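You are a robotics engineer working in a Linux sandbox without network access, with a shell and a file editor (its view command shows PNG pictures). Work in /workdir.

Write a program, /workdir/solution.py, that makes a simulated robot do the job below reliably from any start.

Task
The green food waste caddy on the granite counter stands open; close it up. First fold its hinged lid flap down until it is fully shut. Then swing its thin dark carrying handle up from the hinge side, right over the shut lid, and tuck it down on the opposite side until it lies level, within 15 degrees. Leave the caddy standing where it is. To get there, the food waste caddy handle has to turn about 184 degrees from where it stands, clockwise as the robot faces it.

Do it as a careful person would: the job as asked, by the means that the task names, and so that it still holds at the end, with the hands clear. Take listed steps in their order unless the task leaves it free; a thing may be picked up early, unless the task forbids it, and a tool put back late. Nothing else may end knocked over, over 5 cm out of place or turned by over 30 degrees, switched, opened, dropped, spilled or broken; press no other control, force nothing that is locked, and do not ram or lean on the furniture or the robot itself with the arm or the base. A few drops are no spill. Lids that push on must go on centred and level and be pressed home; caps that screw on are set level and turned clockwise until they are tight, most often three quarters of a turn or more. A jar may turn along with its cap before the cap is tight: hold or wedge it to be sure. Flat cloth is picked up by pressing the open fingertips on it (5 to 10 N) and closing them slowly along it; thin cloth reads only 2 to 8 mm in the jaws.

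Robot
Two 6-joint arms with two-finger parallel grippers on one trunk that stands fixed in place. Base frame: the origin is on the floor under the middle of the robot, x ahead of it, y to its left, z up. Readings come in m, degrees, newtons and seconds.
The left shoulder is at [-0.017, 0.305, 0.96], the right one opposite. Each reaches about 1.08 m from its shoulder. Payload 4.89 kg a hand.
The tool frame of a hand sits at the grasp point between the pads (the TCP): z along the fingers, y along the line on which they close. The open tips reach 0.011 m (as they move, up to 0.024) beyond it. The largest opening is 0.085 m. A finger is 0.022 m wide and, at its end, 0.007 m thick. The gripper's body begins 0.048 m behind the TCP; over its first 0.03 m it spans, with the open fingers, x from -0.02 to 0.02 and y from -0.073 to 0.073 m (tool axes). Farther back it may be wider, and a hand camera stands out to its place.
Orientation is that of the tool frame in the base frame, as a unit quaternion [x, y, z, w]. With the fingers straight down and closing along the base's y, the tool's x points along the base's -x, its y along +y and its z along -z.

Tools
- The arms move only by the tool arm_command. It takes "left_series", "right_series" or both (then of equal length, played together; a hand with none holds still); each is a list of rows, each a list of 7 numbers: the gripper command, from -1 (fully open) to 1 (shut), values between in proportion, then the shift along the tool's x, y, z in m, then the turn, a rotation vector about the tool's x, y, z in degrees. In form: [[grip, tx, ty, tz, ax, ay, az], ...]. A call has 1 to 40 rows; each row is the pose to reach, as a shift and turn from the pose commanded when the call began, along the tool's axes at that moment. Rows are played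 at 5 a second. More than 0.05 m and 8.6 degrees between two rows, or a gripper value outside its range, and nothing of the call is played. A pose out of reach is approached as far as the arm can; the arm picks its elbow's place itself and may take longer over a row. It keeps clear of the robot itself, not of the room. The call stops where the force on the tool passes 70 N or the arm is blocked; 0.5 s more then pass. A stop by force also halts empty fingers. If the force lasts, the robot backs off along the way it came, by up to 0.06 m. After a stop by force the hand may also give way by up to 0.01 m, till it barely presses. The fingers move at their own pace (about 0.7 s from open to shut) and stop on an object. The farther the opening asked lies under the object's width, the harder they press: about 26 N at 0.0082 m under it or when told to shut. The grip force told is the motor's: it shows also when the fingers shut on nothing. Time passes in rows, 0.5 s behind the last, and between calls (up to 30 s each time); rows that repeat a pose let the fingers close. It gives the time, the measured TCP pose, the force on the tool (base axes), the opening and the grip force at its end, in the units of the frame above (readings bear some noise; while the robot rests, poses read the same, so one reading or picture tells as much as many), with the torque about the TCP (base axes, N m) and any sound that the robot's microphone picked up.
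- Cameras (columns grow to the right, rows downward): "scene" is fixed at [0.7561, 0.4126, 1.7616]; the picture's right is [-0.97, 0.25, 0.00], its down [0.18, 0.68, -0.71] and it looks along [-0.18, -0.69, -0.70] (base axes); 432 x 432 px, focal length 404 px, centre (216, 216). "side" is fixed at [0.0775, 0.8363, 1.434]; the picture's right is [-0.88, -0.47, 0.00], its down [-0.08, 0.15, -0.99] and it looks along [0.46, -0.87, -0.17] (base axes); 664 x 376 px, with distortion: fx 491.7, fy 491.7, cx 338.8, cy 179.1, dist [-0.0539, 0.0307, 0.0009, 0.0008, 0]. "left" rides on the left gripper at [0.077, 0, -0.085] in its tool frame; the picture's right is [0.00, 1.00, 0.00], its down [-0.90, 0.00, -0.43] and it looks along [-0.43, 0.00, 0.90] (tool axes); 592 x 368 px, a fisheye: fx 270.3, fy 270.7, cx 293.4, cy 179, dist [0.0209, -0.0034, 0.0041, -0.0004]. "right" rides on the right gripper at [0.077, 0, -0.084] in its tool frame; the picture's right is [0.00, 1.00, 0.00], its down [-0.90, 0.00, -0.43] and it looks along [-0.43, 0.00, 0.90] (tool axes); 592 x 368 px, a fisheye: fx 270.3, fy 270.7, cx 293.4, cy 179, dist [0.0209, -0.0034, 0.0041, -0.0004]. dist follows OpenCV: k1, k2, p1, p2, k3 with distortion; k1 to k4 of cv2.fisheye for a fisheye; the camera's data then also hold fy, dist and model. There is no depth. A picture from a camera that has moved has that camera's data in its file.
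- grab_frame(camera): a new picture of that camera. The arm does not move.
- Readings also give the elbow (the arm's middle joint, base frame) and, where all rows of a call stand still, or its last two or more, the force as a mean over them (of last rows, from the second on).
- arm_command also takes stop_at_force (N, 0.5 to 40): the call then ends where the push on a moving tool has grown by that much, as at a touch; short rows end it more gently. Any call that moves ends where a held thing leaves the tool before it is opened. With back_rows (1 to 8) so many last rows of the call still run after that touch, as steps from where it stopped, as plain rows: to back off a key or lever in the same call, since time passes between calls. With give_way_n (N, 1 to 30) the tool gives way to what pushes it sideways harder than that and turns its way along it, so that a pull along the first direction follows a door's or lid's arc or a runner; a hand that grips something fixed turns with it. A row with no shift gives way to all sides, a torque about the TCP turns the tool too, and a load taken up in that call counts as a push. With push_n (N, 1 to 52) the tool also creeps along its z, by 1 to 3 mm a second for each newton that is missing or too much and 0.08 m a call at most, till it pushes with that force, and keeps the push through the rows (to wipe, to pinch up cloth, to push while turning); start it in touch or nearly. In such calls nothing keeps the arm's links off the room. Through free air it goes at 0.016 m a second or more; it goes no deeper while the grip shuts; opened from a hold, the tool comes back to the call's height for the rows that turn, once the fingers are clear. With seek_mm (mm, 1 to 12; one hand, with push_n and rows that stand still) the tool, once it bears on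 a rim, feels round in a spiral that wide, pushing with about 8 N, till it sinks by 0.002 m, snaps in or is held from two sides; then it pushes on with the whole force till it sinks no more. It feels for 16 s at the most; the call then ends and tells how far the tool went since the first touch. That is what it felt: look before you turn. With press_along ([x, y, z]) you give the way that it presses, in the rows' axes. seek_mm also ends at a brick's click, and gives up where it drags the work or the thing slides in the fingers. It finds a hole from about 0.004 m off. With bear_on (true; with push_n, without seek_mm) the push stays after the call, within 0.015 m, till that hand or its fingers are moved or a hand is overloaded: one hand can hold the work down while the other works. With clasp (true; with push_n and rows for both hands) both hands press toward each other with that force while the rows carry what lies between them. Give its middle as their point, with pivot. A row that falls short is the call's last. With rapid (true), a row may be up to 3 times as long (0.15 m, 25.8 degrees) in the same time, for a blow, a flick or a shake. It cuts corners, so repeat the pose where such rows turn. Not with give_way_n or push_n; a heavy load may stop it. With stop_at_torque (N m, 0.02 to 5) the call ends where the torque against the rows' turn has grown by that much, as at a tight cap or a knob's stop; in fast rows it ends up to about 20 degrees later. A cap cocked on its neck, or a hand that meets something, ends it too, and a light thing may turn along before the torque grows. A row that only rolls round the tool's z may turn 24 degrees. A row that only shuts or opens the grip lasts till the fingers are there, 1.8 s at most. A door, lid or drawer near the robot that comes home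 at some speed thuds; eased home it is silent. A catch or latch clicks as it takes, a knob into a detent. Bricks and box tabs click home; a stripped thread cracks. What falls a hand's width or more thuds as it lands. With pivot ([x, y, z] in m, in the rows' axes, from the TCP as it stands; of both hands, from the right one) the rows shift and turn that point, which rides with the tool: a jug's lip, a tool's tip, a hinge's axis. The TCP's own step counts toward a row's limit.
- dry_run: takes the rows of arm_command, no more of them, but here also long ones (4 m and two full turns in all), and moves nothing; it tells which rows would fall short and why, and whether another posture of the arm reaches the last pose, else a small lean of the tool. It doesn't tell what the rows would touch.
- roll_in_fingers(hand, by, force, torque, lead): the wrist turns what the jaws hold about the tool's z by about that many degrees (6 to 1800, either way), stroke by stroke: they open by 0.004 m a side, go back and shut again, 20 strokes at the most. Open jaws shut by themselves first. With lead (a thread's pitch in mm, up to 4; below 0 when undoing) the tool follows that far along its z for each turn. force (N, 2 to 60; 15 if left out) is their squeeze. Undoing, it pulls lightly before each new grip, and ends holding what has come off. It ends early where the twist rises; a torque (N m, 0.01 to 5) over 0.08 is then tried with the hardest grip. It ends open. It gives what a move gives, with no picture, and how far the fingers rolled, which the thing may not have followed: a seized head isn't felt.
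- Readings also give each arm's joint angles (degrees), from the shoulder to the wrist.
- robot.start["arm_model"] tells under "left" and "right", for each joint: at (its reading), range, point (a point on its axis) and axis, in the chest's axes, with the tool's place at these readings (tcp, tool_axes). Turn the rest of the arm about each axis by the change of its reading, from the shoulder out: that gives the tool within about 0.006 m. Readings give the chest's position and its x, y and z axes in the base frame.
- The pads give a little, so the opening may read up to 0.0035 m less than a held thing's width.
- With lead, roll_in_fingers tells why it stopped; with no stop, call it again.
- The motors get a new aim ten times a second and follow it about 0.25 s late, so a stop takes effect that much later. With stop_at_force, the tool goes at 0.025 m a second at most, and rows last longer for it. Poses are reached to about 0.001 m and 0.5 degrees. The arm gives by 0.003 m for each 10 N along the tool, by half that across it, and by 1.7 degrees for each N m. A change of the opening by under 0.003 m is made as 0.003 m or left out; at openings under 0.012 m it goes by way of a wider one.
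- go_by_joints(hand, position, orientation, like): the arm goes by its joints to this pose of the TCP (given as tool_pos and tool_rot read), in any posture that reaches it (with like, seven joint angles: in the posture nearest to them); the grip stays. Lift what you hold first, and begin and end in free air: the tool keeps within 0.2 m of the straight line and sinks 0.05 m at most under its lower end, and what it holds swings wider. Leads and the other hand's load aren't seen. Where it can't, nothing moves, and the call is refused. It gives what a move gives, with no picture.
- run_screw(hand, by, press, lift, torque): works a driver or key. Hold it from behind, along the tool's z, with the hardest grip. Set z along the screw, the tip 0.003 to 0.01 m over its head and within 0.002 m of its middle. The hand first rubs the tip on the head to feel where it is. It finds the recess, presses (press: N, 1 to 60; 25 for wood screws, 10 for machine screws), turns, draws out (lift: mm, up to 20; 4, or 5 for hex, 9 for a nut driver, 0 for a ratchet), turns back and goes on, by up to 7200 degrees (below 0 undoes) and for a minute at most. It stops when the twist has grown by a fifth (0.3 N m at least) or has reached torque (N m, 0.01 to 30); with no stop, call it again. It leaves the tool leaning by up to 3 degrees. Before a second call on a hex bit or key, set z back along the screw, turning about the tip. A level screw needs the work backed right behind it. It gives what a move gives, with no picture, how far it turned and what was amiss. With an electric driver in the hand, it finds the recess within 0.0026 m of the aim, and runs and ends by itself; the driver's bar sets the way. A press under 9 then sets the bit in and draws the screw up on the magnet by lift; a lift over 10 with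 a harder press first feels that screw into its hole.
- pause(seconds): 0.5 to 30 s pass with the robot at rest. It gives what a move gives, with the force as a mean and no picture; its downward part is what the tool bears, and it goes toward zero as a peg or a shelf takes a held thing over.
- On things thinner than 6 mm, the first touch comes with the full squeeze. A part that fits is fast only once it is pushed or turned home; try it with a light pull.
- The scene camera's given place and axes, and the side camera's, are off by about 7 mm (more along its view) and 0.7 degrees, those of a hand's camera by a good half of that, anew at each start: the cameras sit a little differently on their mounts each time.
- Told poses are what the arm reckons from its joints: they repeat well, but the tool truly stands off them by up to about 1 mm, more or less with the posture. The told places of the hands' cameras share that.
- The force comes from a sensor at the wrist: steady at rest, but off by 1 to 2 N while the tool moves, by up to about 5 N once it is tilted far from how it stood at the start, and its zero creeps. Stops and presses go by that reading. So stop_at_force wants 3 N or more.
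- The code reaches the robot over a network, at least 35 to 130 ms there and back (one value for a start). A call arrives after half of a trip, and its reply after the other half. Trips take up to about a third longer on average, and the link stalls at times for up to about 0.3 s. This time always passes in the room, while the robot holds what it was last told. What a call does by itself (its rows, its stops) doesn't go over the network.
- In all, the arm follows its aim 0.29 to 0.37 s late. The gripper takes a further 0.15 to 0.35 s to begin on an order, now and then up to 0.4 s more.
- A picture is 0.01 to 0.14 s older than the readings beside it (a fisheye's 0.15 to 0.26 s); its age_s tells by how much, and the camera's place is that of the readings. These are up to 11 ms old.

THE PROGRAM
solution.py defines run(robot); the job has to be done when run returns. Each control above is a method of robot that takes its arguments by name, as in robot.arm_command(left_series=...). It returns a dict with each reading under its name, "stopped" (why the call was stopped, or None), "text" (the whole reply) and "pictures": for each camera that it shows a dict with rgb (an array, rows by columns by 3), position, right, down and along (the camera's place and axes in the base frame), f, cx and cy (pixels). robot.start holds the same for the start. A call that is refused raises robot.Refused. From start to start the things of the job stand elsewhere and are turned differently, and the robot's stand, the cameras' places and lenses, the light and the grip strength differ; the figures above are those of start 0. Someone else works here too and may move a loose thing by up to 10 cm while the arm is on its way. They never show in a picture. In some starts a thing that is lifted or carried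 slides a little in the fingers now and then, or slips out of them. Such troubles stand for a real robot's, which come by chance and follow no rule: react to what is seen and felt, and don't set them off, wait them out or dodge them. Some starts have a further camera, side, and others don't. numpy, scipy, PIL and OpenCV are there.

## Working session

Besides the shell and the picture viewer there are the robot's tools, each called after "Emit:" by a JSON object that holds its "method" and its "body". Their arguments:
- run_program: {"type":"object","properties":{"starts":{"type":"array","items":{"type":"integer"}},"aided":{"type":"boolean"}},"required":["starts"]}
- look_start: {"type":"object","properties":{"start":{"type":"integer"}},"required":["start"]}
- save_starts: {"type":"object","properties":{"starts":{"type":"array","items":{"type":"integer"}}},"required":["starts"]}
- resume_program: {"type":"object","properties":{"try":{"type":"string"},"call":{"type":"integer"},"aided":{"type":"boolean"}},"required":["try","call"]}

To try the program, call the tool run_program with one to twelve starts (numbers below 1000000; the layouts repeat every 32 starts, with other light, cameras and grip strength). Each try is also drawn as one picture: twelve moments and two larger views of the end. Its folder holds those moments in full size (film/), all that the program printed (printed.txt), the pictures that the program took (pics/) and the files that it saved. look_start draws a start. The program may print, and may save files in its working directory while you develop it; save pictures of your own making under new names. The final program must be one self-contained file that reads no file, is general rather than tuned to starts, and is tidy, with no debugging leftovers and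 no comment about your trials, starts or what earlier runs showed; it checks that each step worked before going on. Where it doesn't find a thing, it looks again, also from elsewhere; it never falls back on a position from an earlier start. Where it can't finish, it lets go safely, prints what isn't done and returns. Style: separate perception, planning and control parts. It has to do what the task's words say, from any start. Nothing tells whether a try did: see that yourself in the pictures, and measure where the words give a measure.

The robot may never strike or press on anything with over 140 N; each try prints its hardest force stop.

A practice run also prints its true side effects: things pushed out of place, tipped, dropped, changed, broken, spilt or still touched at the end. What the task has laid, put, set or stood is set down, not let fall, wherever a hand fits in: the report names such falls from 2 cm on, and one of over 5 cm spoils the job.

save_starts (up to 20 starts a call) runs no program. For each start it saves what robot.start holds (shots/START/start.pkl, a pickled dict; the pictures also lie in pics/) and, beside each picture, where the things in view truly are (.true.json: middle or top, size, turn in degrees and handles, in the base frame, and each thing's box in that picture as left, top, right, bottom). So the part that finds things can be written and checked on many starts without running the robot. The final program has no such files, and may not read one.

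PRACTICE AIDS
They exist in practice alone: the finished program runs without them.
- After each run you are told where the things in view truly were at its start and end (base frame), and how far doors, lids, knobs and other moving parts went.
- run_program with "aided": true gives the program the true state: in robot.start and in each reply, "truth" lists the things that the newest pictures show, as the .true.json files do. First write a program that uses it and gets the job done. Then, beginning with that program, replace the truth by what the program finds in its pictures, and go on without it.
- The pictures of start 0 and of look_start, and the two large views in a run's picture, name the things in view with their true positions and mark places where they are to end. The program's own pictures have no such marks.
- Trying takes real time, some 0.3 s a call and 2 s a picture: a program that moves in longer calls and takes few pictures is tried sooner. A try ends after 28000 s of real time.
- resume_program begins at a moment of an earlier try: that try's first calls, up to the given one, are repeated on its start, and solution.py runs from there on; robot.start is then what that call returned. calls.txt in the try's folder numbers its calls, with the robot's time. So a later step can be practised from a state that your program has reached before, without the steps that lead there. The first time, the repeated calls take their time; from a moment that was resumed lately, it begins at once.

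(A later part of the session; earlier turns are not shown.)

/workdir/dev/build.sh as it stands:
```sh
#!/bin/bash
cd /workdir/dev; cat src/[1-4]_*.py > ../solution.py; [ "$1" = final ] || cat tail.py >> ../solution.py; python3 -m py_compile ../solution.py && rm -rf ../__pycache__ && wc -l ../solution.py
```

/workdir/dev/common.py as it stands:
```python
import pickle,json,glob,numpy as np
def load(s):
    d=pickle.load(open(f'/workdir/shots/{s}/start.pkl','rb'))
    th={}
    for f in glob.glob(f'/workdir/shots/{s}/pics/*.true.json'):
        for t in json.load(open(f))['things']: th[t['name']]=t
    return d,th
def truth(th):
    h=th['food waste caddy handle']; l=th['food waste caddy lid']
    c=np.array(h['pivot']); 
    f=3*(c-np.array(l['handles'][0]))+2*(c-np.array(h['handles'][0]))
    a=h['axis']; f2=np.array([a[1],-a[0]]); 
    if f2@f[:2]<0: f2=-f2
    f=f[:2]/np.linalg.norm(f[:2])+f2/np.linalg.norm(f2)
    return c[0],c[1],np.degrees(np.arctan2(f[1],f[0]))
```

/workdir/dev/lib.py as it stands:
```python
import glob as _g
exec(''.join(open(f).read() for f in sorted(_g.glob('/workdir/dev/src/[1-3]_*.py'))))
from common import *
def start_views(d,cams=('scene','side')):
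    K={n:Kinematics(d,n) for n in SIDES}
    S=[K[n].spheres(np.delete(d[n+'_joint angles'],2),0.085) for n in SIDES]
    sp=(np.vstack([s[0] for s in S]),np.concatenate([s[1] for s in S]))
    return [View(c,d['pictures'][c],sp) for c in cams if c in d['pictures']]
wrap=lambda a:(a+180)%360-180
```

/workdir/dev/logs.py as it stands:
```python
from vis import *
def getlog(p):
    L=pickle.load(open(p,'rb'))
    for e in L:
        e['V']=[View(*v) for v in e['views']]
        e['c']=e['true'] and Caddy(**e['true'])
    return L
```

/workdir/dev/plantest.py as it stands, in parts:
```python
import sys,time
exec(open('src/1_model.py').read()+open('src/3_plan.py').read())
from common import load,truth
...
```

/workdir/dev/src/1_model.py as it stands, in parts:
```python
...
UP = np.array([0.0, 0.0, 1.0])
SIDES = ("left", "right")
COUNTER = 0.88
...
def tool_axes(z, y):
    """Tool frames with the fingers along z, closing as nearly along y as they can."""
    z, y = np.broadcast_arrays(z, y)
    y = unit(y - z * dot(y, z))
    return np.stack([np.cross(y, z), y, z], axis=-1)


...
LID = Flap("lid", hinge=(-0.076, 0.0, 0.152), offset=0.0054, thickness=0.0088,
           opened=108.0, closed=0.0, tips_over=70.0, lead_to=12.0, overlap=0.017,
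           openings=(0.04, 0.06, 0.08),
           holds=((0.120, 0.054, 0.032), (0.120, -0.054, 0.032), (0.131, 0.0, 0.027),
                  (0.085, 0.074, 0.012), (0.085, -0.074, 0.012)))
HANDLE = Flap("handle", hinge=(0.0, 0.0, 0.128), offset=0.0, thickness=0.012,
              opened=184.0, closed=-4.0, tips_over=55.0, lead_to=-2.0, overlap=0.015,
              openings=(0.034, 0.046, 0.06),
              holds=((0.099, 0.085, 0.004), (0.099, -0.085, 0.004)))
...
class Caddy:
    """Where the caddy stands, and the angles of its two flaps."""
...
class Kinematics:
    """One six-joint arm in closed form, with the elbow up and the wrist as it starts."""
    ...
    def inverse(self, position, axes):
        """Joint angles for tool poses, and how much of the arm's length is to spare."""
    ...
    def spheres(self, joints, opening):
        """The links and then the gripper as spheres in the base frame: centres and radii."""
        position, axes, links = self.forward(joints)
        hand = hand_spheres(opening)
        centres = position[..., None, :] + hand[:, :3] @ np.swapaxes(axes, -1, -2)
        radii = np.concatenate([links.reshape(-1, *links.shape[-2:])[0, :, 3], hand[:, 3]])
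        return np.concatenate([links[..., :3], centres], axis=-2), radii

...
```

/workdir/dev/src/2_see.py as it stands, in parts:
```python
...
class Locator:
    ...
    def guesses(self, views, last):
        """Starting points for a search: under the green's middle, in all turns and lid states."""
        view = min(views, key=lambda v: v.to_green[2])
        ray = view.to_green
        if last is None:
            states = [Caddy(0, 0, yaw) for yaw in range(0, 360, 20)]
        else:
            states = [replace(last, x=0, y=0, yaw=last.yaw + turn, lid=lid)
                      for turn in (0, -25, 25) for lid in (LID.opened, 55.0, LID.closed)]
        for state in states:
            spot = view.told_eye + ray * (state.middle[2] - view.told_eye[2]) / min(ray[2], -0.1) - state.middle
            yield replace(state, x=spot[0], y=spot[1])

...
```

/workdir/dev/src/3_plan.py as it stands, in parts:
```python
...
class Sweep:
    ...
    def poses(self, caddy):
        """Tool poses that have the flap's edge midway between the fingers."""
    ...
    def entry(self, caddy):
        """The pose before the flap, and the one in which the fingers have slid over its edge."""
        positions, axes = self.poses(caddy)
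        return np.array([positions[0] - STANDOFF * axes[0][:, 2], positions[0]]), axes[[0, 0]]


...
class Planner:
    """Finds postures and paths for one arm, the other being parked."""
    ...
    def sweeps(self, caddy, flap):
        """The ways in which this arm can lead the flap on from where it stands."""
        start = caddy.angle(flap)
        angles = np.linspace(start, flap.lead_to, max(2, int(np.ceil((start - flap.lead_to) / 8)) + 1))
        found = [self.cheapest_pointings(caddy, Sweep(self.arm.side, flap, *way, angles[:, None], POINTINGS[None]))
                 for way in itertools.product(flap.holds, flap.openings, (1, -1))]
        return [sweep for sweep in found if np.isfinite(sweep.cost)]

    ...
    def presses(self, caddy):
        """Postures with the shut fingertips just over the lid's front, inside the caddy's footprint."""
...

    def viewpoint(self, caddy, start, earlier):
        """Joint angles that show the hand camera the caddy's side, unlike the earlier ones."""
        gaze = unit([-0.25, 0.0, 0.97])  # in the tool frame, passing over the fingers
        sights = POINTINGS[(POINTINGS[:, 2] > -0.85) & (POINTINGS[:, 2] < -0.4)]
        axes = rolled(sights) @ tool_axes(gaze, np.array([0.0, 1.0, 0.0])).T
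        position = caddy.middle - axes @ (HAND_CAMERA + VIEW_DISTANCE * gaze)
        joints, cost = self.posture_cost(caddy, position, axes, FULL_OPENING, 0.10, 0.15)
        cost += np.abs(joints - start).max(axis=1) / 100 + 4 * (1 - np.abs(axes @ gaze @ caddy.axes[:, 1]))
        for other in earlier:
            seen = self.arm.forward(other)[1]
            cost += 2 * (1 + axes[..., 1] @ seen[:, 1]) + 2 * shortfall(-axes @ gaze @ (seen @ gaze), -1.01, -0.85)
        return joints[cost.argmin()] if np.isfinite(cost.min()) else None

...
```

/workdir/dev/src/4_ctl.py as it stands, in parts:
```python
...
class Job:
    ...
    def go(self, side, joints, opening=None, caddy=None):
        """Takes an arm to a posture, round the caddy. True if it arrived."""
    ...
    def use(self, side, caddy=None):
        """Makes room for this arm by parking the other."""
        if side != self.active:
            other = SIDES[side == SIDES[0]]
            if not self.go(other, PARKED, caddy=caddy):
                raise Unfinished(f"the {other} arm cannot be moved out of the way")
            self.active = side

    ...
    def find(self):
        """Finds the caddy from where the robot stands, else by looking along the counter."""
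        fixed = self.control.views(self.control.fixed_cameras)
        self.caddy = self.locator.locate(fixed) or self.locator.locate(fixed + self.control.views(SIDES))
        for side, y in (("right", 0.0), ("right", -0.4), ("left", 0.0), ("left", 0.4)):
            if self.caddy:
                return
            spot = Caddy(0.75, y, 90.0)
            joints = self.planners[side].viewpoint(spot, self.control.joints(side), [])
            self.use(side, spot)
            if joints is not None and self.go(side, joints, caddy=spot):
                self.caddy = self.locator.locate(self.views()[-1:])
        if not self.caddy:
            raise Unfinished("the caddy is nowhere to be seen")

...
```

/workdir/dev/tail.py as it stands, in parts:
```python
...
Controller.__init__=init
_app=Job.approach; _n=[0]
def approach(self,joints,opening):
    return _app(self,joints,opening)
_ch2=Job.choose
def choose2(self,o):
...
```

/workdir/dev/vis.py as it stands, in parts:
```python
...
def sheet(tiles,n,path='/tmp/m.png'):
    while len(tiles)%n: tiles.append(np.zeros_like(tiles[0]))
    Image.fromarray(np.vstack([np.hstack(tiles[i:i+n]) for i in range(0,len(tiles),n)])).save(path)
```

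```bash
cd /workdir/dev; python3 - <<'E'
p='src/2_see.py'; s=open(p).read()
s=s.replace('''                      for turn in (0, -25, 25) for lid in (LID.opened, 55.0, LID.closed)]
''','''                      for turn in (0, -25, 25) for lid in (LID.opened, 55.0, LID.closed)]
            states.append(replace(states[0], yaw=last.yaw + 180))  # only an open lid tells front from back
''')
open(p,'w').write(s)
p='src/3_plan.py'; s=open(p).read()
s=s.replace('''    def viewpoint(self''','''    def lookout(self, y):
        """Joint angles from which the hand camera overlooks the counter, well above what stands on it."""
        return self.arm.inverse(np.array([0.55, y, COUNTER + 0.48]), tool_axes(-UP, np.array([0.0, 1.0, 0.0])))[0]

    def viewpoint(self''')
open(p,'w').write(s)
p='src/4_ctl.py'; s=open(p).read()
s=s.replace('''            spot = Caddy(0.75, y, 90.0)
            joints = self.planners[side].viewpoint(spot, self.control.joints(side), [])
            self.use(side, spot)
            if joints is not None and self.go(side, joints, caddy=spot):
''','''            unseen = Caddy(0.75, y, 90.0)
            self.use(side, unseen)
            if self.go(side, self.planners[side].lookout(y), caddy=unseen):
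''')
open(p,'w').write(s)
s=open('tail.py').read()
s=s.replace("_app=Job.approach; _n=[0]\ndef approach(self,joints,opening):\n    return _app(self,joints,opening)\n","""_n=[0]; _find=Job.find
def find(self):
    if not BLIND: return _find(self)
    k=[0]; orig=self.locator.locate
    def blind(*a,**kw):
        k[0]+=1
        return None if k[0]<=BLIND else orig(*a,**kw)
    self.locator.locate=blind; _find(self)
Job.find=find
""").replace("FAKE={}","FAKE={}; BLIND=0")
open('tail.py','w').write(s)
E
./build.sh
```

```text
1238 ../solution.py
```

Emit:
{"method": "run_program", "body": {"starts": [37,39,43,41,63,36], "aided": true}}

```text
start 37: the program ran to its end; ended at 105 s after 58 calls; force stops 0; side effects: none; picture: runs/010_start37/film.png
truly, at the start (base frame, m): food waste caddy lid middle [0.739, 0.091, 1.103], turned to 108.0 degrees (shut 0.0, open 108.0); food waste caddy handle middle [0.743, 0.062, 1.003], turned to -94.0 degrees (shut -94.0, open 94.0)
truly, at the end (base frame, m): food waste caddy lid middle [0.751, -0.013, 1.036], turned to -0.0 degrees (shut 0.0, open 108.0); food waste caddy handle middle [0.759, -0.087, 1.003], turned to 94.0 degrees (shut -94.0, open 94.0)
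truly, parts that move: food waste caddy lid turns from 0 (shut) to 108 (open) degrees: 108 at the start, -0 to 108 on the way, -0 at the end; food waste caddy handle turns from -94 (shut) to 94 (open) degrees: -94 at the start, -94 to 94 on the way, 94 at the end; tub drawer slides from 0 (shut) to 380 (open) mm: 0 at the start, 0 to 0 on the way, 0 at the end; utensil drawer slides from 0 (shut) to 380 (open) mm: 0 at the start, 0 to 0 on the way, 0 at the end
  see* 0.756 -0.012 277.5 lid 108.0 ERR 4.7 -0.4 1.0 lid 0.0 {'scene': 0.99, 'right': 0.97} 0.4s
PLAN lid right (0.131, 0.0, 0.027) 0.04 1 cost 4.9 end 12 [[0.53, 0.13, -0.84], [0.0, 0.74, -0.67]]
PLAN press right [18. 37. 50. 94. 93. 18.] 0.1
   ! 61.0 heard: click | stopped in row 13 (right hand): the force on  [-0.1, 0.2, 0.6] [0.2, 0.6, 2.8]
  move t=61.0 False 12.0 err 19.3mm 0.0d low=1.0411 TRUE 0.751 -0.012 -83.5 lid -0.0 han 184
PLAN handle right (0.099, -0.085, 0.004) 0.046 1 cost 10.0 end -2 [[0.78, 0.45, -0.43], [0.9, -0.11, -0.43]]
  handle -4.0
The lid is shut and the handle lies level at the front.

start 39: the program ran to its end; ended at 107 s after 58 calls; force stops 0; side effects: none; picture: runs/010_start39/film.png
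truly, at the start (base frame, m): food waste caddy lid middle [0.656, 0.3, 1.103], turned to 108.0 degrees (shut 0.0, open 108.0); food waste caddy handle middle [0.648, 0.272, 1.003], turned to -94.0 degrees (shut -94.0, open 94.0)
truly, at the end (base frame, m): food waste caddy lid middle [0.628, 0.199, 1.036], turned to -0.0 degrees (shut 0.0, open 108.0); food waste caddy handle middle [0.608, 0.128, 1.003], turned to 94.0 degrees (shut -94.0, open 94.0)
truly, parts that move: food waste caddy lid turns from 0 (shut) to 108 (open) degrees: 108 at the start, -0 to 108 on the way, -0 at the end; food waste caddy handle turns from -94 (shut) to 94 (open) degrees: -94 at the start, -94 to 94 on the way, 94 at the end; utensil drawer slides from 0 (shut) to 380 (open) mm: 0 at the start, 0 to 0 on the way, 0 at the end
  see* 0.628 0.198 254.3 lid 108.0 ERR 0.5 -1.7 0.1 lid 0.0 {'scene': 0.99, 'left': 0.99} 0.5s
PLAN lid left (0.131, 0.0, 0.027) 0.04 1 cost 4.4 end 12 [[-0.14, 0.14, -0.98], [0.12, 0.74, -0.66]]
PLAN press left [13. 15. 79. 94. 90. 13.] 0.0
   ! 63.3 heard: click | stopped in row 12 (left hand): the force on t [0.0, 0.5, 0.7] [0.7, -0.2, 0.1]
  move t=63.3 False 12.0 err 19.3mm 0.1d low=1.0411 TRUE 0.628 0.200 -105.8 lid -0.0 han 184
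PLAN handle left (0.099, -0.085, 0.004) 0.046 1 cost 9.7 end -2 [[-0.73, -0.62, -0.28], [-0.33, 0.87, -0.37]]
  handle -4.0
The lid is shut and the handle lies level at the front.

start 43: the program ran to its end; ended at 103 s after 58 calls; force stops 0; side effects: none; picture: runs/010_start43/film.png
truly, at the start (base frame, m): food waste caddy lid middle [0.808, 0.084, 1.103], turned to 108.0 degrees (shut 0.0, open 108.0); food waste caddy handle middle [0.783, 0.1, 1.003], turned to -94.0 degrees (shut -94.0, open 94.0)
truly, at the end (base frame, m): food waste caddy lid middle [0.72, 0.143, 1.036], turned to -0.0 degrees (shut 0.0, open 108.0); food waste caddy handle middle [0.659, 0.184, 1.003], turned to 94.0 degrees (shut -94.0, open 94.0)
truly, parts that move: food waste caddy lid turns from 0 (shut) to 108 (open) degrees: 108 at the start, -0 to 108 on the way, -0 at the end; food waste caddy handle turns from -94 (shut) to 94 (open) degrees: -94 at the start, -94 to 94 on the way, 94 at the end; utensil drawer slides from 0 (shut) to 380 (open) mm: 0 at the start, 0 to 0 on the way, 0 at the end; tub drawer slides from 0 (shut) to 380 (open) mm: 0 at the start, 0 to 0 on the way, 0 at the end
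  see* 0.723 0.146 145.8 lid 107.8 ERR 1.6 3.9 -0.1 lid -0.2 {'scene': 0.99, 'right': 0.94} 0.3s
PLAN lid right (0.12, 0.054, 0.032) 0.04 -1 cost 5.1 end 20 [[0.68, 0.57, -0.46], [0.68, 0.57, -0.46]]
PLAN press right [ 35.  42.  44. 104.  93.   8.] 0.3
   ! 58.4 heard: click | stopped in row 11 (right hand): the force on  [-0.3, -0.6, 0.3] [-0.2, 0.1, 0.8]
  move t=58.4 False 12.0 err 22.5mm 0.4d low=1.0442 TRUE 0.721 0.142 146.1 lid -0.0 han 184
PLAN handle right (0.099, 0.085, 0.004) 0.046 -1 cost 10.0 end -2 [[0.68, 0.57, -0.46], [0.22, 0.89, -0.41]]
  handle -4.0
The lid is shut and the handle lies level at the front.

start 41: the program ran to its end; ended at 100 s after 58 calls; force stops 0; side effects: none; picture: runs/010_start41/film.png
truly, at the start (base frame, m): food waste caddy lid middle [0.968, -0.098, 1.103], turned to 108.0 degrees (shut 0.0, open 108.0); food waste caddy handle middle [0.941, -0.111, 1.003], turned to -94.0 degrees (shut -94.0, open 94.0)
truly, at the end (base frame, m): food waste caddy lid middle [0.873, -0.145, 1.036], turned to -0.0 degrees (shut 0.0, open 108.0); food waste caddy handle middle [0.807, -0.177, 1.003], turned to 94.0 degrees (shut -94.0, open 94.0)
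truly, parts that move: food waste caddy lid turns from 0 (shut) to 108 (open) degrees: 108 at the start, -0 to 108 on the way, -0 at the end; food waste caddy handle turns from -94 (shut) to 94 (open) degrees: -94 at the start, -94 to 94 on the way, 94 at the end; tub drawer slides from 0 (shut) to 380 (open) mm: 0 at the start, 0 to 0 on the way, 0 at the end; utensil drawer slides from 0 (shut) to 380 (open) mm: 0 at the start, 0 to 0 on the way, 0 at the end
  see* 0.874 -0.143 205.8 lid 108.0 ERR -0.2 1.1 -0.2 lid 0.0 {'scene': 0.97, 'left': 1.0} 0.3s
PLAN lid left (0.12, -0.054, 0.032) 0.04 1 cost 6.3 end 20 [[0.59, -0.59, -0.55], [0.59, -0.59, -0.55]]
PLAN press left [ 26.  52.  35. 119.  80. -16.] 1.1
   ! 56.0 heard: click | stopped in row 12 (left hand): the force on t [3.0, -0.2, 3.2] [-0.4, 0.2, 0.2]
  move t=56.0 False 12.0 err 19.8mm 0.5d low=1.0417 TRUE 0.874 -0.144 -154.3 lid -0.0 han 184
PLAN handle left (0.099, -0.085, 0.004) 0.046 1 cost 14.6 end -2 [[0.66, -0.66, -0.38], [0.22, -0.89, -0.41]]
  handle -4.0
The lid is shut and the handle lies level at the front.

start 63: the program ran to its end; ended at 103 s after 57 calls; force stops 0; side effects: none; picture: runs/010_start63/film.png
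truly, at the start (base frame, m): food waste caddy lid middle [0.665, 0.337, 1.103], turned to 108.0 degrees (shut 0.0, open 108.0); food waste caddy handle middle [0.691, 0.349, 1.003], turned to -94.0 degrees (shut -94.0, open 94.0)
truly, at the end (base frame, m): food waste caddy lid middle [0.76, 0.381, 1.036], turned to -0.0 degrees (shut 0.0, open 108.0); food waste caddy handle middle [0.827, 0.413, 1.003], turned to 94.0 degrees (shut -94.0, open 94.0)
truly, parts that move: food waste caddy lid turns from 0 (shut) to 108 (open) degrees: 108 at the start, -0 to 108 on the way, -0 at the end; food waste caddy handle turns from -94 (shut) to 94 (open) degrees: -94 at the start, -94 to 94 on the way, 94 at the end; spoon drawer slides from 0 (shut) to 380 (open) mm: 0 at the start, 0 to 0 on the way, 0 at the end; utensil drawer slides from 0 (shut) to 380 (open) mm: 0 at the start, 0 to 0 on the way, 0 at the end
  see* 0.759 0.378 25.0 lid 108.0 ERR 0.4 -2.6 0.2 lid 0.0 {'scene': 0.98, 'left': 0.98} 0.3s
PLAN lid left (0.12, 0.054, 0.032) 0.04 -1 cost 5.2 end 20 [[0.12, -0.83, -0.55], [0.12, -0.83, -0.55]]
PLAN press left [-9. 34. 52. 86. 90. -9.] 0.0
   ! 63.4 heard: click | stopped in row 12 (left hand): the force on t [-0.5, 0.2, 2.3] [0.3, -0.5, 0.1]
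  move t=63.4 False 12.0 err 18.4mm 0.1d low=1.0402 TRUE 0.759 0.381 24.8 lid -0.0 han 184
PLAN handle left (0.099, 0.085, 0.004) 0.046 1 cost 14.3 end 21 [[0.11, -0.9, -0.43], [0.11, -0.9, -0.43]]
  handle -4.0
The lid is shut and the handle lies level at the front.

start 36: the program ran to its end; ended at 128 s after 67 calls; force stops 0; side effects: none; picture: runs/010_start36/film.png
truly, at the start (base frame, m): food waste caddy lid middle [1.007, -0.175, 1.103], turned to 108.0 degrees (shut 0.0, open 108.0); food waste caddy handle middle [0.979, -0.184, 1.003], turned to -94.0 degrees (shut -94.0, open 94.0)
truly, at the end (base frame, m): food waste caddy lid middle [0.907, -0.205, 1.036], turned to -0.0 degrees (shut 0.0, open 108.0); food waste caddy handle middle [0.836, -0.226, 1.003], turned to 94.0 degrees (shut -94.0, open 94.0)
truly, parts that move: food waste caddy lid turns from 0 (shut) to 108 (open) degrees: 108 at the start, -0 to 108 on the way, -0 at the end; food waste caddy handle turns from -94 (shut) to 94 (open) degrees: -94 at the start, -94 to 94 on the way, 94 at the end; tub drawer slides from 0 (shut) to 380 (open) mm: 0 at the start, 0 to 0 on the way, 0 at the end
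  see* 0.908 -0.202 195.1 lid 108.0 ERR 0.6 2.2 -0.7 lid 0.0 {'scene': 0.99, 'right': 0.96} 0.4s
PLAN lid right (0.12, 0.054, 0.032) 0.08 1 cost 15.2 end 20 [[0.47, 0.7, -0.53], [0.51, 0.39, -0.77]]
PLAN press right [ 5. 44. 36. 89. 91.  5.] 0.2
   ! 60.0 heard: click | stopped in row 13 (right hand): the force on  [0.1, -0.3, -0.1] [0.7, -0.3, 2.4]
  move t=60.0 False 12.0 err 18.5mm 0.0d low=1.0403 TRUE 0.908 -0.204 -163.1 lid -0.0 han 184
  see* 0.908 -0.204 196.4 lid 0.0 ERR -0.3 -0.0 -0.4 lid 0.0 {'scene': 1.0, 'left': 0.99} 0.3s
PLAN handle left (0.099, -0.085, 0.004) 0.046 1 cost 29.2 end -2 [[0.66, -0.66, -0.38], [0.11, -0.9, -0.43]]
  handle -4.0
The lid is shut and the handle lies level at the front.
```

View /workdir/runs/010_start39/film.png

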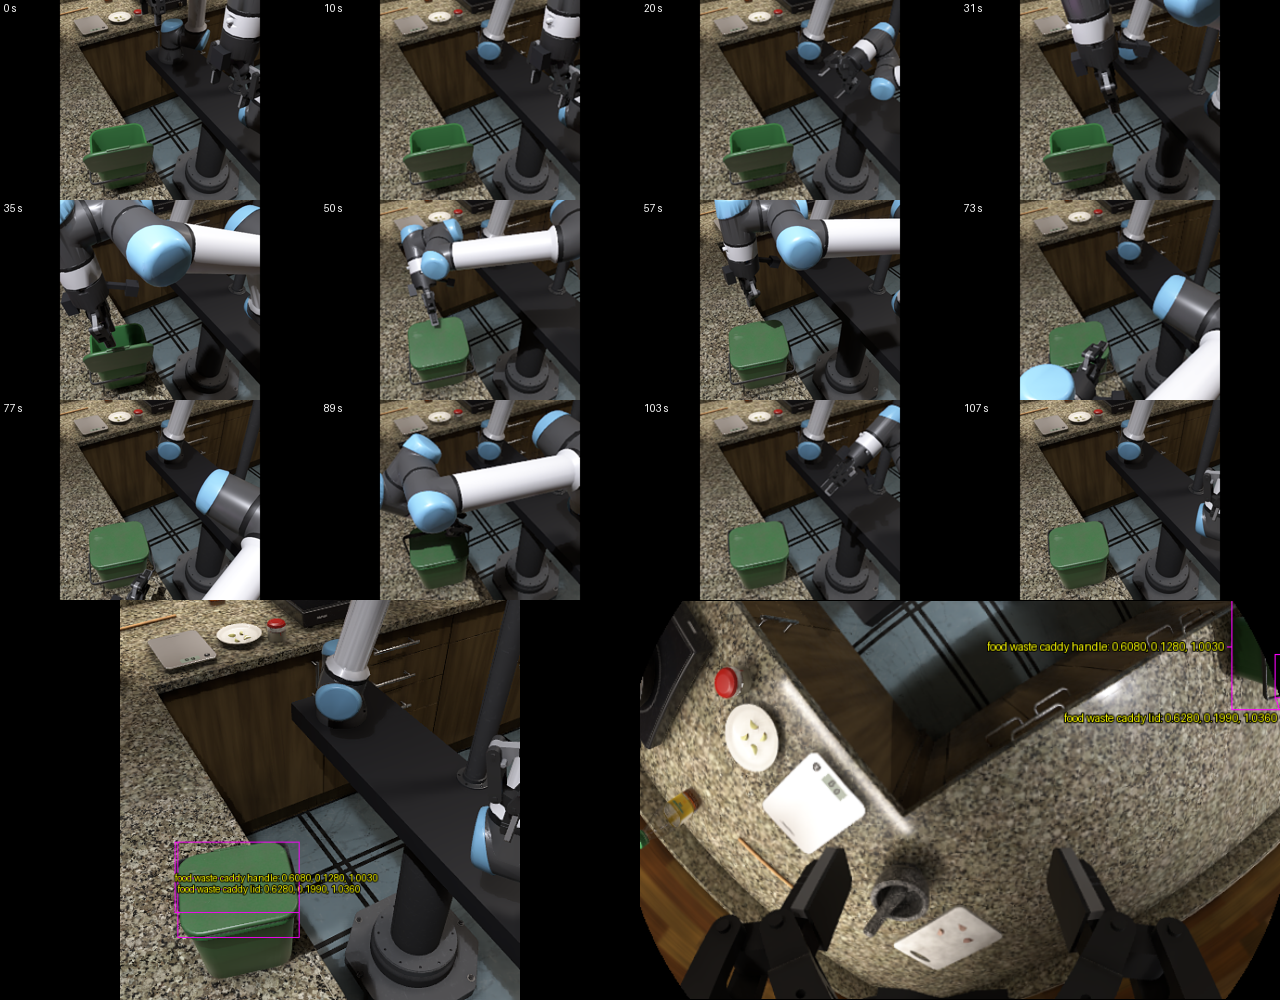

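```bash
cd /workdir/dev; cat > t5.py <<'E'
from lib import *
import sys
for s in map(int,sys.argv[1:]):
    d,th=load(s); c=Caddy(*truth(th)); K={n:Kinematics(d,n) for n in SIDES}
    P={'left':Planner(K['left'],K['right']),'right':Planner(K['right'],K['left'])}
    oth=[t for n,t in th.items() if 'caddy' not in n and 'drawer' not in n and 'size' in t]
    res=[]; xmax=0; zmin=9
    for flap,cc in((LID,c),(HANDLE,replace(c,lid=0))):
        L=[x for n in SIDES for x in P[n].sweeps(cc,flap)]; m=min(x.cost for x in L)
        for b in [x for x in L if x.cost<m+3]:
            p,a=b.poses(cc); e=b.entry(cc); q=K[b.side].inverse(np.vstack([e[0],p]),np.vstack([e[1],a]))[0]
            ce,r=K[b.side].spheres(q,b.opening); xmax=max(xmax,(ce[...,0]+r).max()); 
            zmin=min(zmin,np.where(ce[...,0]>0.5,ce[...,2]-r,9).min())
            for t in oth:
                m3=np.array(t.get('middle') or t.get('top')); sz=np.array(t['size']); top=m3[2]+(sz[2]/2 if 'middle' in t else 0)
                dh=np.maximum(np.linalg.norm(ce[...,:2]-m3[:2],axis=-1)-np.hypot(*sz[:2])/2,0); dz=np.maximum(ce[...,2]-top,0)
                res.append(((np.hypot(dh,dz)-r).min(),t['name'],round(top,2)))
    r=min(res) if res else None
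    print(s,'nearest',r and (round(r[0],3),)+r[1:],'xmax %.2f zmin %.3f'%(xmax,zmin),len(oth),flush=True)
E
(python3 t5.py $(seq 0 15) > /tmp/a.txt & python3 t5.py $(seq 16 31) > /tmp/b.txt; wait); cat /tmp/a.txt /tmp/b.txt | sed 's/np.float64//g'
```

```text
0 nearest None xmax 0.93 zmin 0.924 0
1 nearest None xmax 0.88 zmin 0.947 0
2 nearest None xmax 0.95 zmin 0.961 0
3 nearest None xmax 0.88 zmin 0.961 0
4 nearest None xmax 1.08 zmin 0.946 0
5 nearest None xmax 0.88 zmin 0.955 0
6 nearest None xmax 0.96 zmin 0.950 0
7 nearest None xmax 0.85 zmin 0.951 0
8 nearest None xmax 1.01 zmin 0.929 0
9 nearest None xmax 0.99 zmin 0.937 0
10 nearest None xmax 1.00 zmin 0.963 0
11 nearest None xmax 0.91 zmin 0.941 0
12 nearest None xmax 1.08 zmin 0.924 0
13 nearest None xmax 0.99 zmin 0.960 0
14 nearest None xmax 0.96 zmin 0.923 0
15 nearest None xmax 0.90 zmin 0.933 0
16 nearest None xmax 0.95 zmin 0.928 0
17 nearest None xmax 0.86 zmin 0.960 0
18 nearest None xmax 0.99 zmin 0.952 0
19 nearest None xmax 0.94 zmin 0.951 0
20 nearest None xmax 0.95 zmin 0.940 0
21 nearest None xmax 0.97 zmin 0.939 0
22 nearest None xmax 0.93 zmin 0.928 0
23 nearest None xmax 0.86 zmin 0.950 0
24 nearest None xmax 0.89 zmin 0.956 0
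25 nearest None xmax 0.92 zmin 0.921 0
26 nearest None xmax 0.89 zmin 0.961 0
27 nearest None xmax 0.92 zmin 0.939 0
28 nearest None xmax 0.92 zmin 0.927 0
29 nearest None xmax 1.07 zmin 0.924 0
30 nearest None xmax 0.99 zmin 0.928 0
31 nearest None xmax 0.90 zmin 0.955 0
```

```bash
cd /workdir/dev; python3 - <<'E'
from common import *
names={}
for s in range(32):
    d,th=load(s)
    for n,t in th.items(): names.setdefault(n,t)
for n,t in names.items(): print(n,str(t)[:260])
E
cat > t6.py <<'E'
from logs import *
import glob
T=[]
for p in sorted(glob.glob('../runs/0[01][078]*/log.pkl'))[:18]:
    L=pickle.load(open(p,'rb')); 
    im=L[1]['views'][-1][1]['rgb']; T.append(cv2.resize((255*(im/255.)**.7).astype('u1'),(444,276)))
sheet(T,4)
E
python3 t6.py
```

```text
food waste caddy lid {'name': 'food waste caddy lid', 'centre': [0.871, -0.081, 1.103], 'handles': [[0.88, -0.06, 1.18]], 'moves': 'turns', 'axis': [-0.92, 0.4, 0.0], 'pivot': [0.86, -0.107, 1.032], 'now': 108.0, 'shut_open': [0.0, 108.0], 'box': [221, 294, 256, 346]}
food waste caddy handle {'name': 'food waste caddy handle', 'centre': [0.86, -0.108, 1.003], 'handles': [[0.87, -0.084, 1.001]], 'moves': 'turns', 'axis': [0.92, -0.4, 0.0], 'pivot': [0.83, -0.177, 1.008], 'now': -94.0, 'shut_open': [-94.0, 94.0], 'box': [209, 268, 254, 323]}
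food waste caddy {'name': 'food waste caddy', 'centre': [0.628, 0.2, 0.955], 'size': [0.173, 0.152, 0.15], 'yaw': -16.0, 'tilt': 0, 'foot_top_z': [0.88, 1.03], 'box': [187, 191, 283, 304]}
```

View /tmp/m.png

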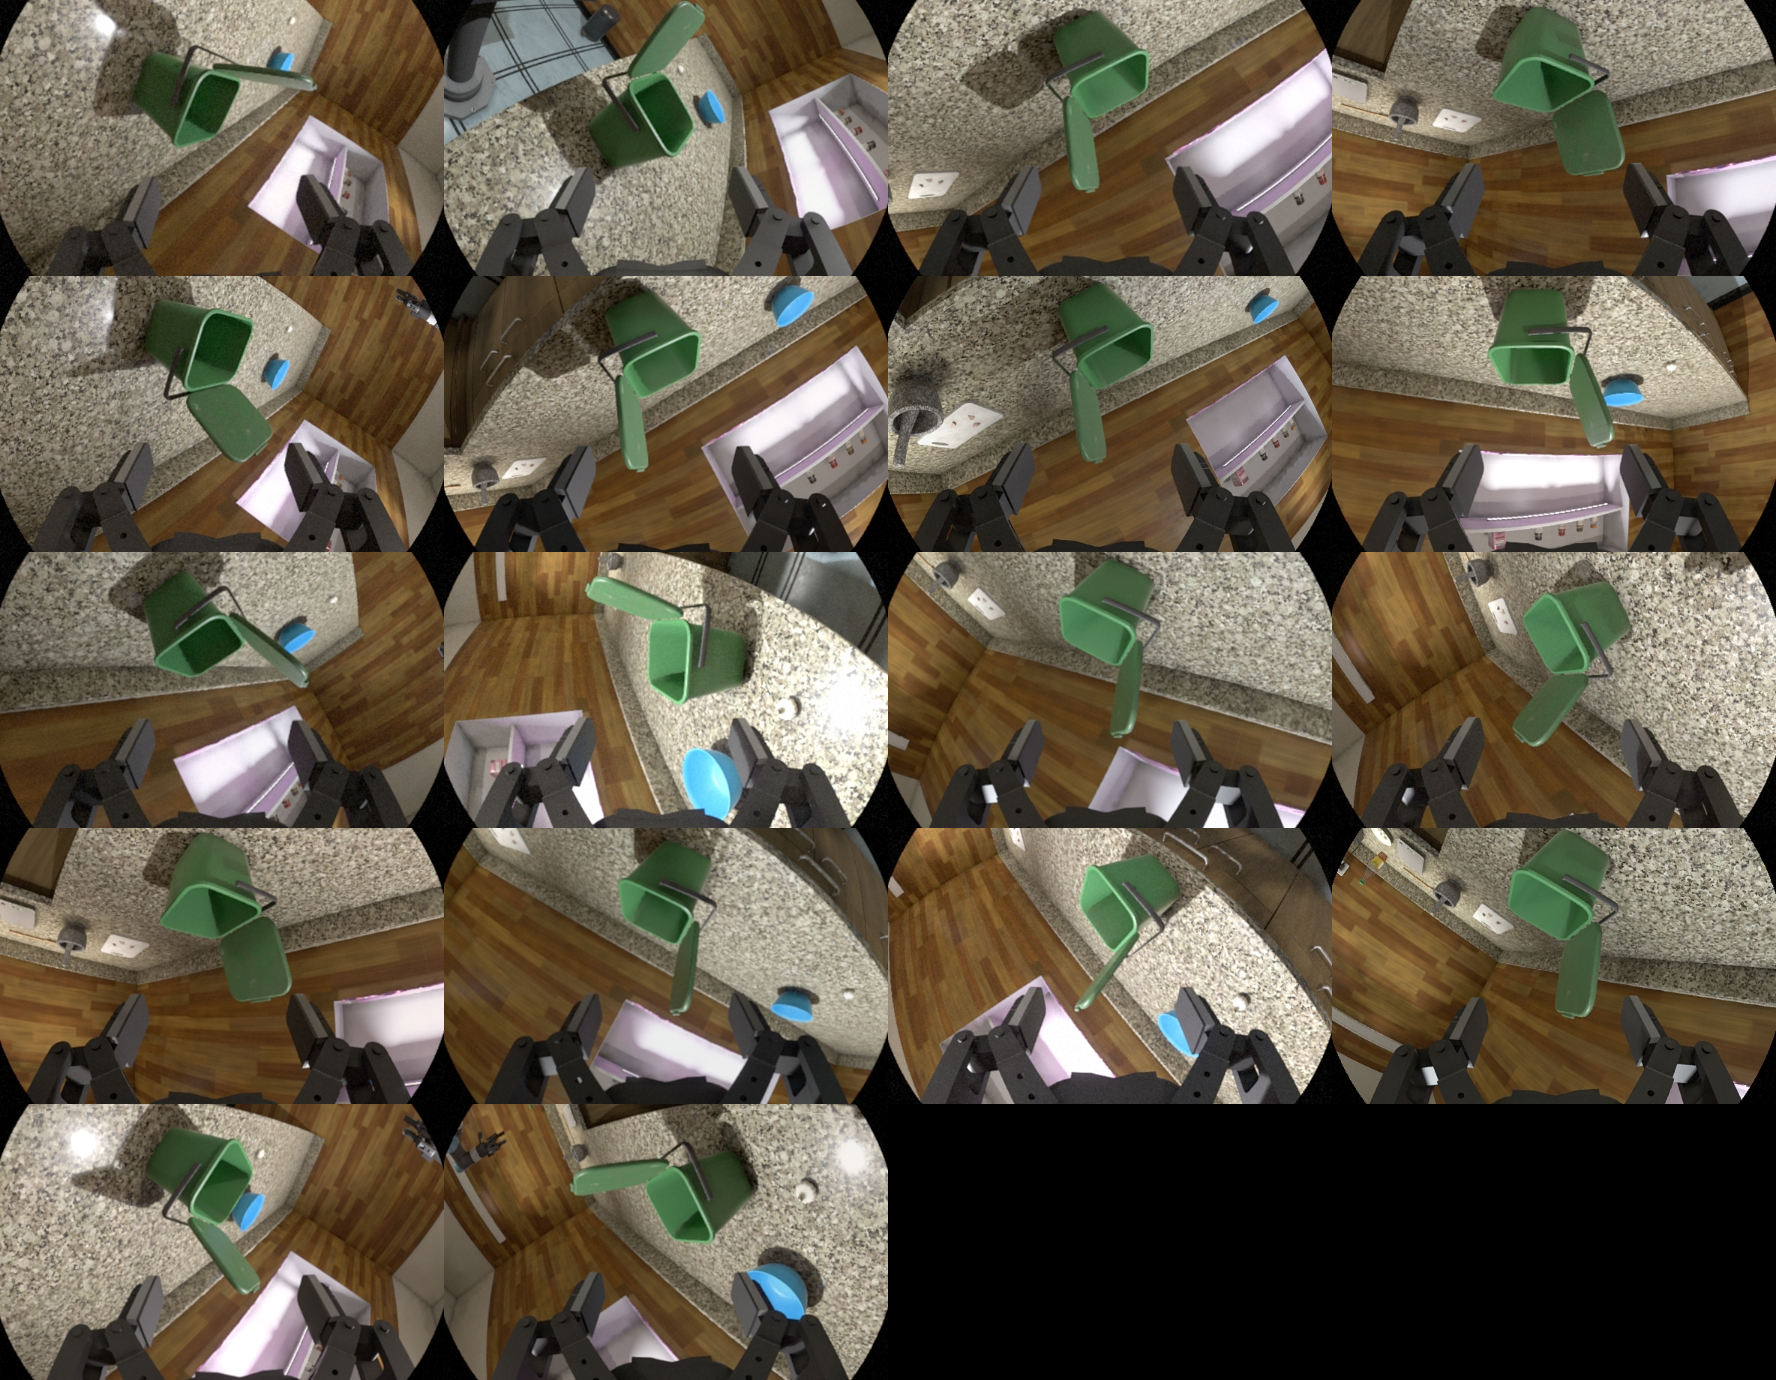

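```bash
cd /workdir/dev; cat > t7.py <<'E'
from lib import *
import sys
d,th=load(0); K={n:Kinematics(d,n) for n in SIDES}
P={'left':Planner(K['left'],K['right']),'right':Planner(K['right'],K['left'])}
for xy in sys.argv[1:]:
    x,y=map(float,xy.split(',')); out=f'{x:.2f} {y:5.2f} '
    for yaw in range(0,360,30):
        c=Caddy(x,y,yaw); r=[]
        for flap,cc in((LID,c),(HANDLE,replace(c,lid=0))):
            L=[s for n in SIDES for s in P[n].sweeps(cc,flap)]; b=min(L,key=lambda s:s.cost) if L else None
            r.append('%2.0f'%b.cost if b else '--')
        pr=any(P[n].presses(replace(c,lid=3)) for n in SIDES)
        out+='/'.join(r)+(' ' if pr else '!')+' '
    print(out,flush=True)
E
(python3 t7.py 0.6,0 0.6,0.3 0.8,0.35 0.9,0 0.9,0.3 > /tmp/a.txt & python3 t7.py 0.95,0 0.95,0.2 1.0,0 1.0,0.25 1.04,0.1 0.7,0.45 > /tmp/b.txt; wait); cat /tmp/a.txt /tmp/b.txt
```

```text
0.60  0.00  5/15   5/10   4/10   5/11   4/10   5/11   5/16   5/11   4/10   5/11   4/10   5/10  
0.60  0.30  5/11   5/12   4/ 9   4/ 9   4/10   5/ 9   5/11   5/11   5/ 9   4/ 9   4/10   5/10  
0.80  0.35  6/14   5/16   5/10   4/10   5/11   5/20   6/15   5/15   5/10   5/10   5/11   5/18  
0.90  0.00  8/26   5/13   5/10   5/12   5/10   5/13  11/24   5/13   5/10   5/12   5/10   5/13  
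0.90  0.30  8/22   6/17   5/10   5/10   5/12   6/23   9/22   5/15   5/10   5/10   6/12   7/21  
0.95  0.00 10/32   6/16   5/11   6/14   5/11   7/16  33/--   7/16   5/11   6/14   5/11   6/16  
0.95  0.20 10/27   6/16   5/10   5/10   6/15  16/30  15/31   6/16   5/10   5/10   6/15  11/26  
1.00  0.00 15/--   8/22   6/14   7/18   7/14  11/22  --/--  11/22   6/14   7/18   6/14   8/22  
1.00  0.25 13/32   7/21   5/11   5/11   6/16  25/--  --/--   8/20   5/11   5/11   6/16  12/29  
1.04  0.10 17/--   9/27   7/15   7/17  14/29  --/--  --/--  17/27   7/15   7/17  11/29  15/--  
0.70  0.45  6/11   5/13   5/12   4/10   4/10   5/15   5/11   5/13   5/12   4/10   5/10   5/14  
```

```bash
cd /workdir/dev; sed 's/^d,th=load(0)/import lib; lib.POINTINGS,lib.NEIGHBOURS=pointing_grid(8.,float(sys.argv.pop(1)))\nd,th=load(0)/; s/range(0,360,30)/(0,15,150,165,180,195,210,345)/' t7.py > t8.py
(python3 t8.py 76 0.92,0.1 0.95,0 0.95,0.2 1.0,0 1.0,0.25 1.04,0.1 > /tmp/a.txt & python3 t8.py 90 0.92,0.1 0.95,0 0.95,0.2 1.0,0 1.0,0.25 1.04,0.1 > /tmp/b.txt; wait); cat /tmp/a.txt; echo; cat /tmp/b.txt
```

```text
0.92  0.10  8/26   7/21   7/16  11/23  11/24   7/18   5/14   8/23  
0.95  0.00 10/32   8/24   7/16  11/23  33/--  11/23   7/16   8/24  
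0.95  0.20 10/27   8/24  16/30  35/--  15/31   8/20   6/16  13/32  
1.00  0.00 15/--  10/32  11/22  --/--  --/--  --/--  11/22  10/32  
1.00  0.25 13/32   9/29  25/--  --/--  --/--  16/27   8/20  16/--  
1.04  0.10 17/--  11/37  --/--  --/--  --/--  --/--  17/27  18/--  

0.92  0.10  8/26   7/21   7/16  11/23  11/24   7/18   5/14   8/23  
0.95  0.00 10/32   8/24   7/16  11/23  33/--  11/23   7/16   8/24  
0.95  0.20 10/27   8/24  16/30  35/--  15/31   8/20   6/16  13/32  
1.00  0.00 15/--  10/32  11/22  --/--  --/--  --/--  11/22  10/32  
1.00  0.25 13/32   9/29  25/--  --/--  --/--  16/27   8/20  16/--  
1.04  0.10 17/--  11/37  --/--  --/--  --/--  --/--  17/27  18/--  
```

```bash
cd /workdir/dev; sed -i "s/^VERBOSE=.*/VERBOSE=False; DROP=('side',); FAKE={1:0.09,3:0.07,5:0.08}; BLIND=2/" tail.py; ./build.sh
```

```text
1238 ../solution.py
```

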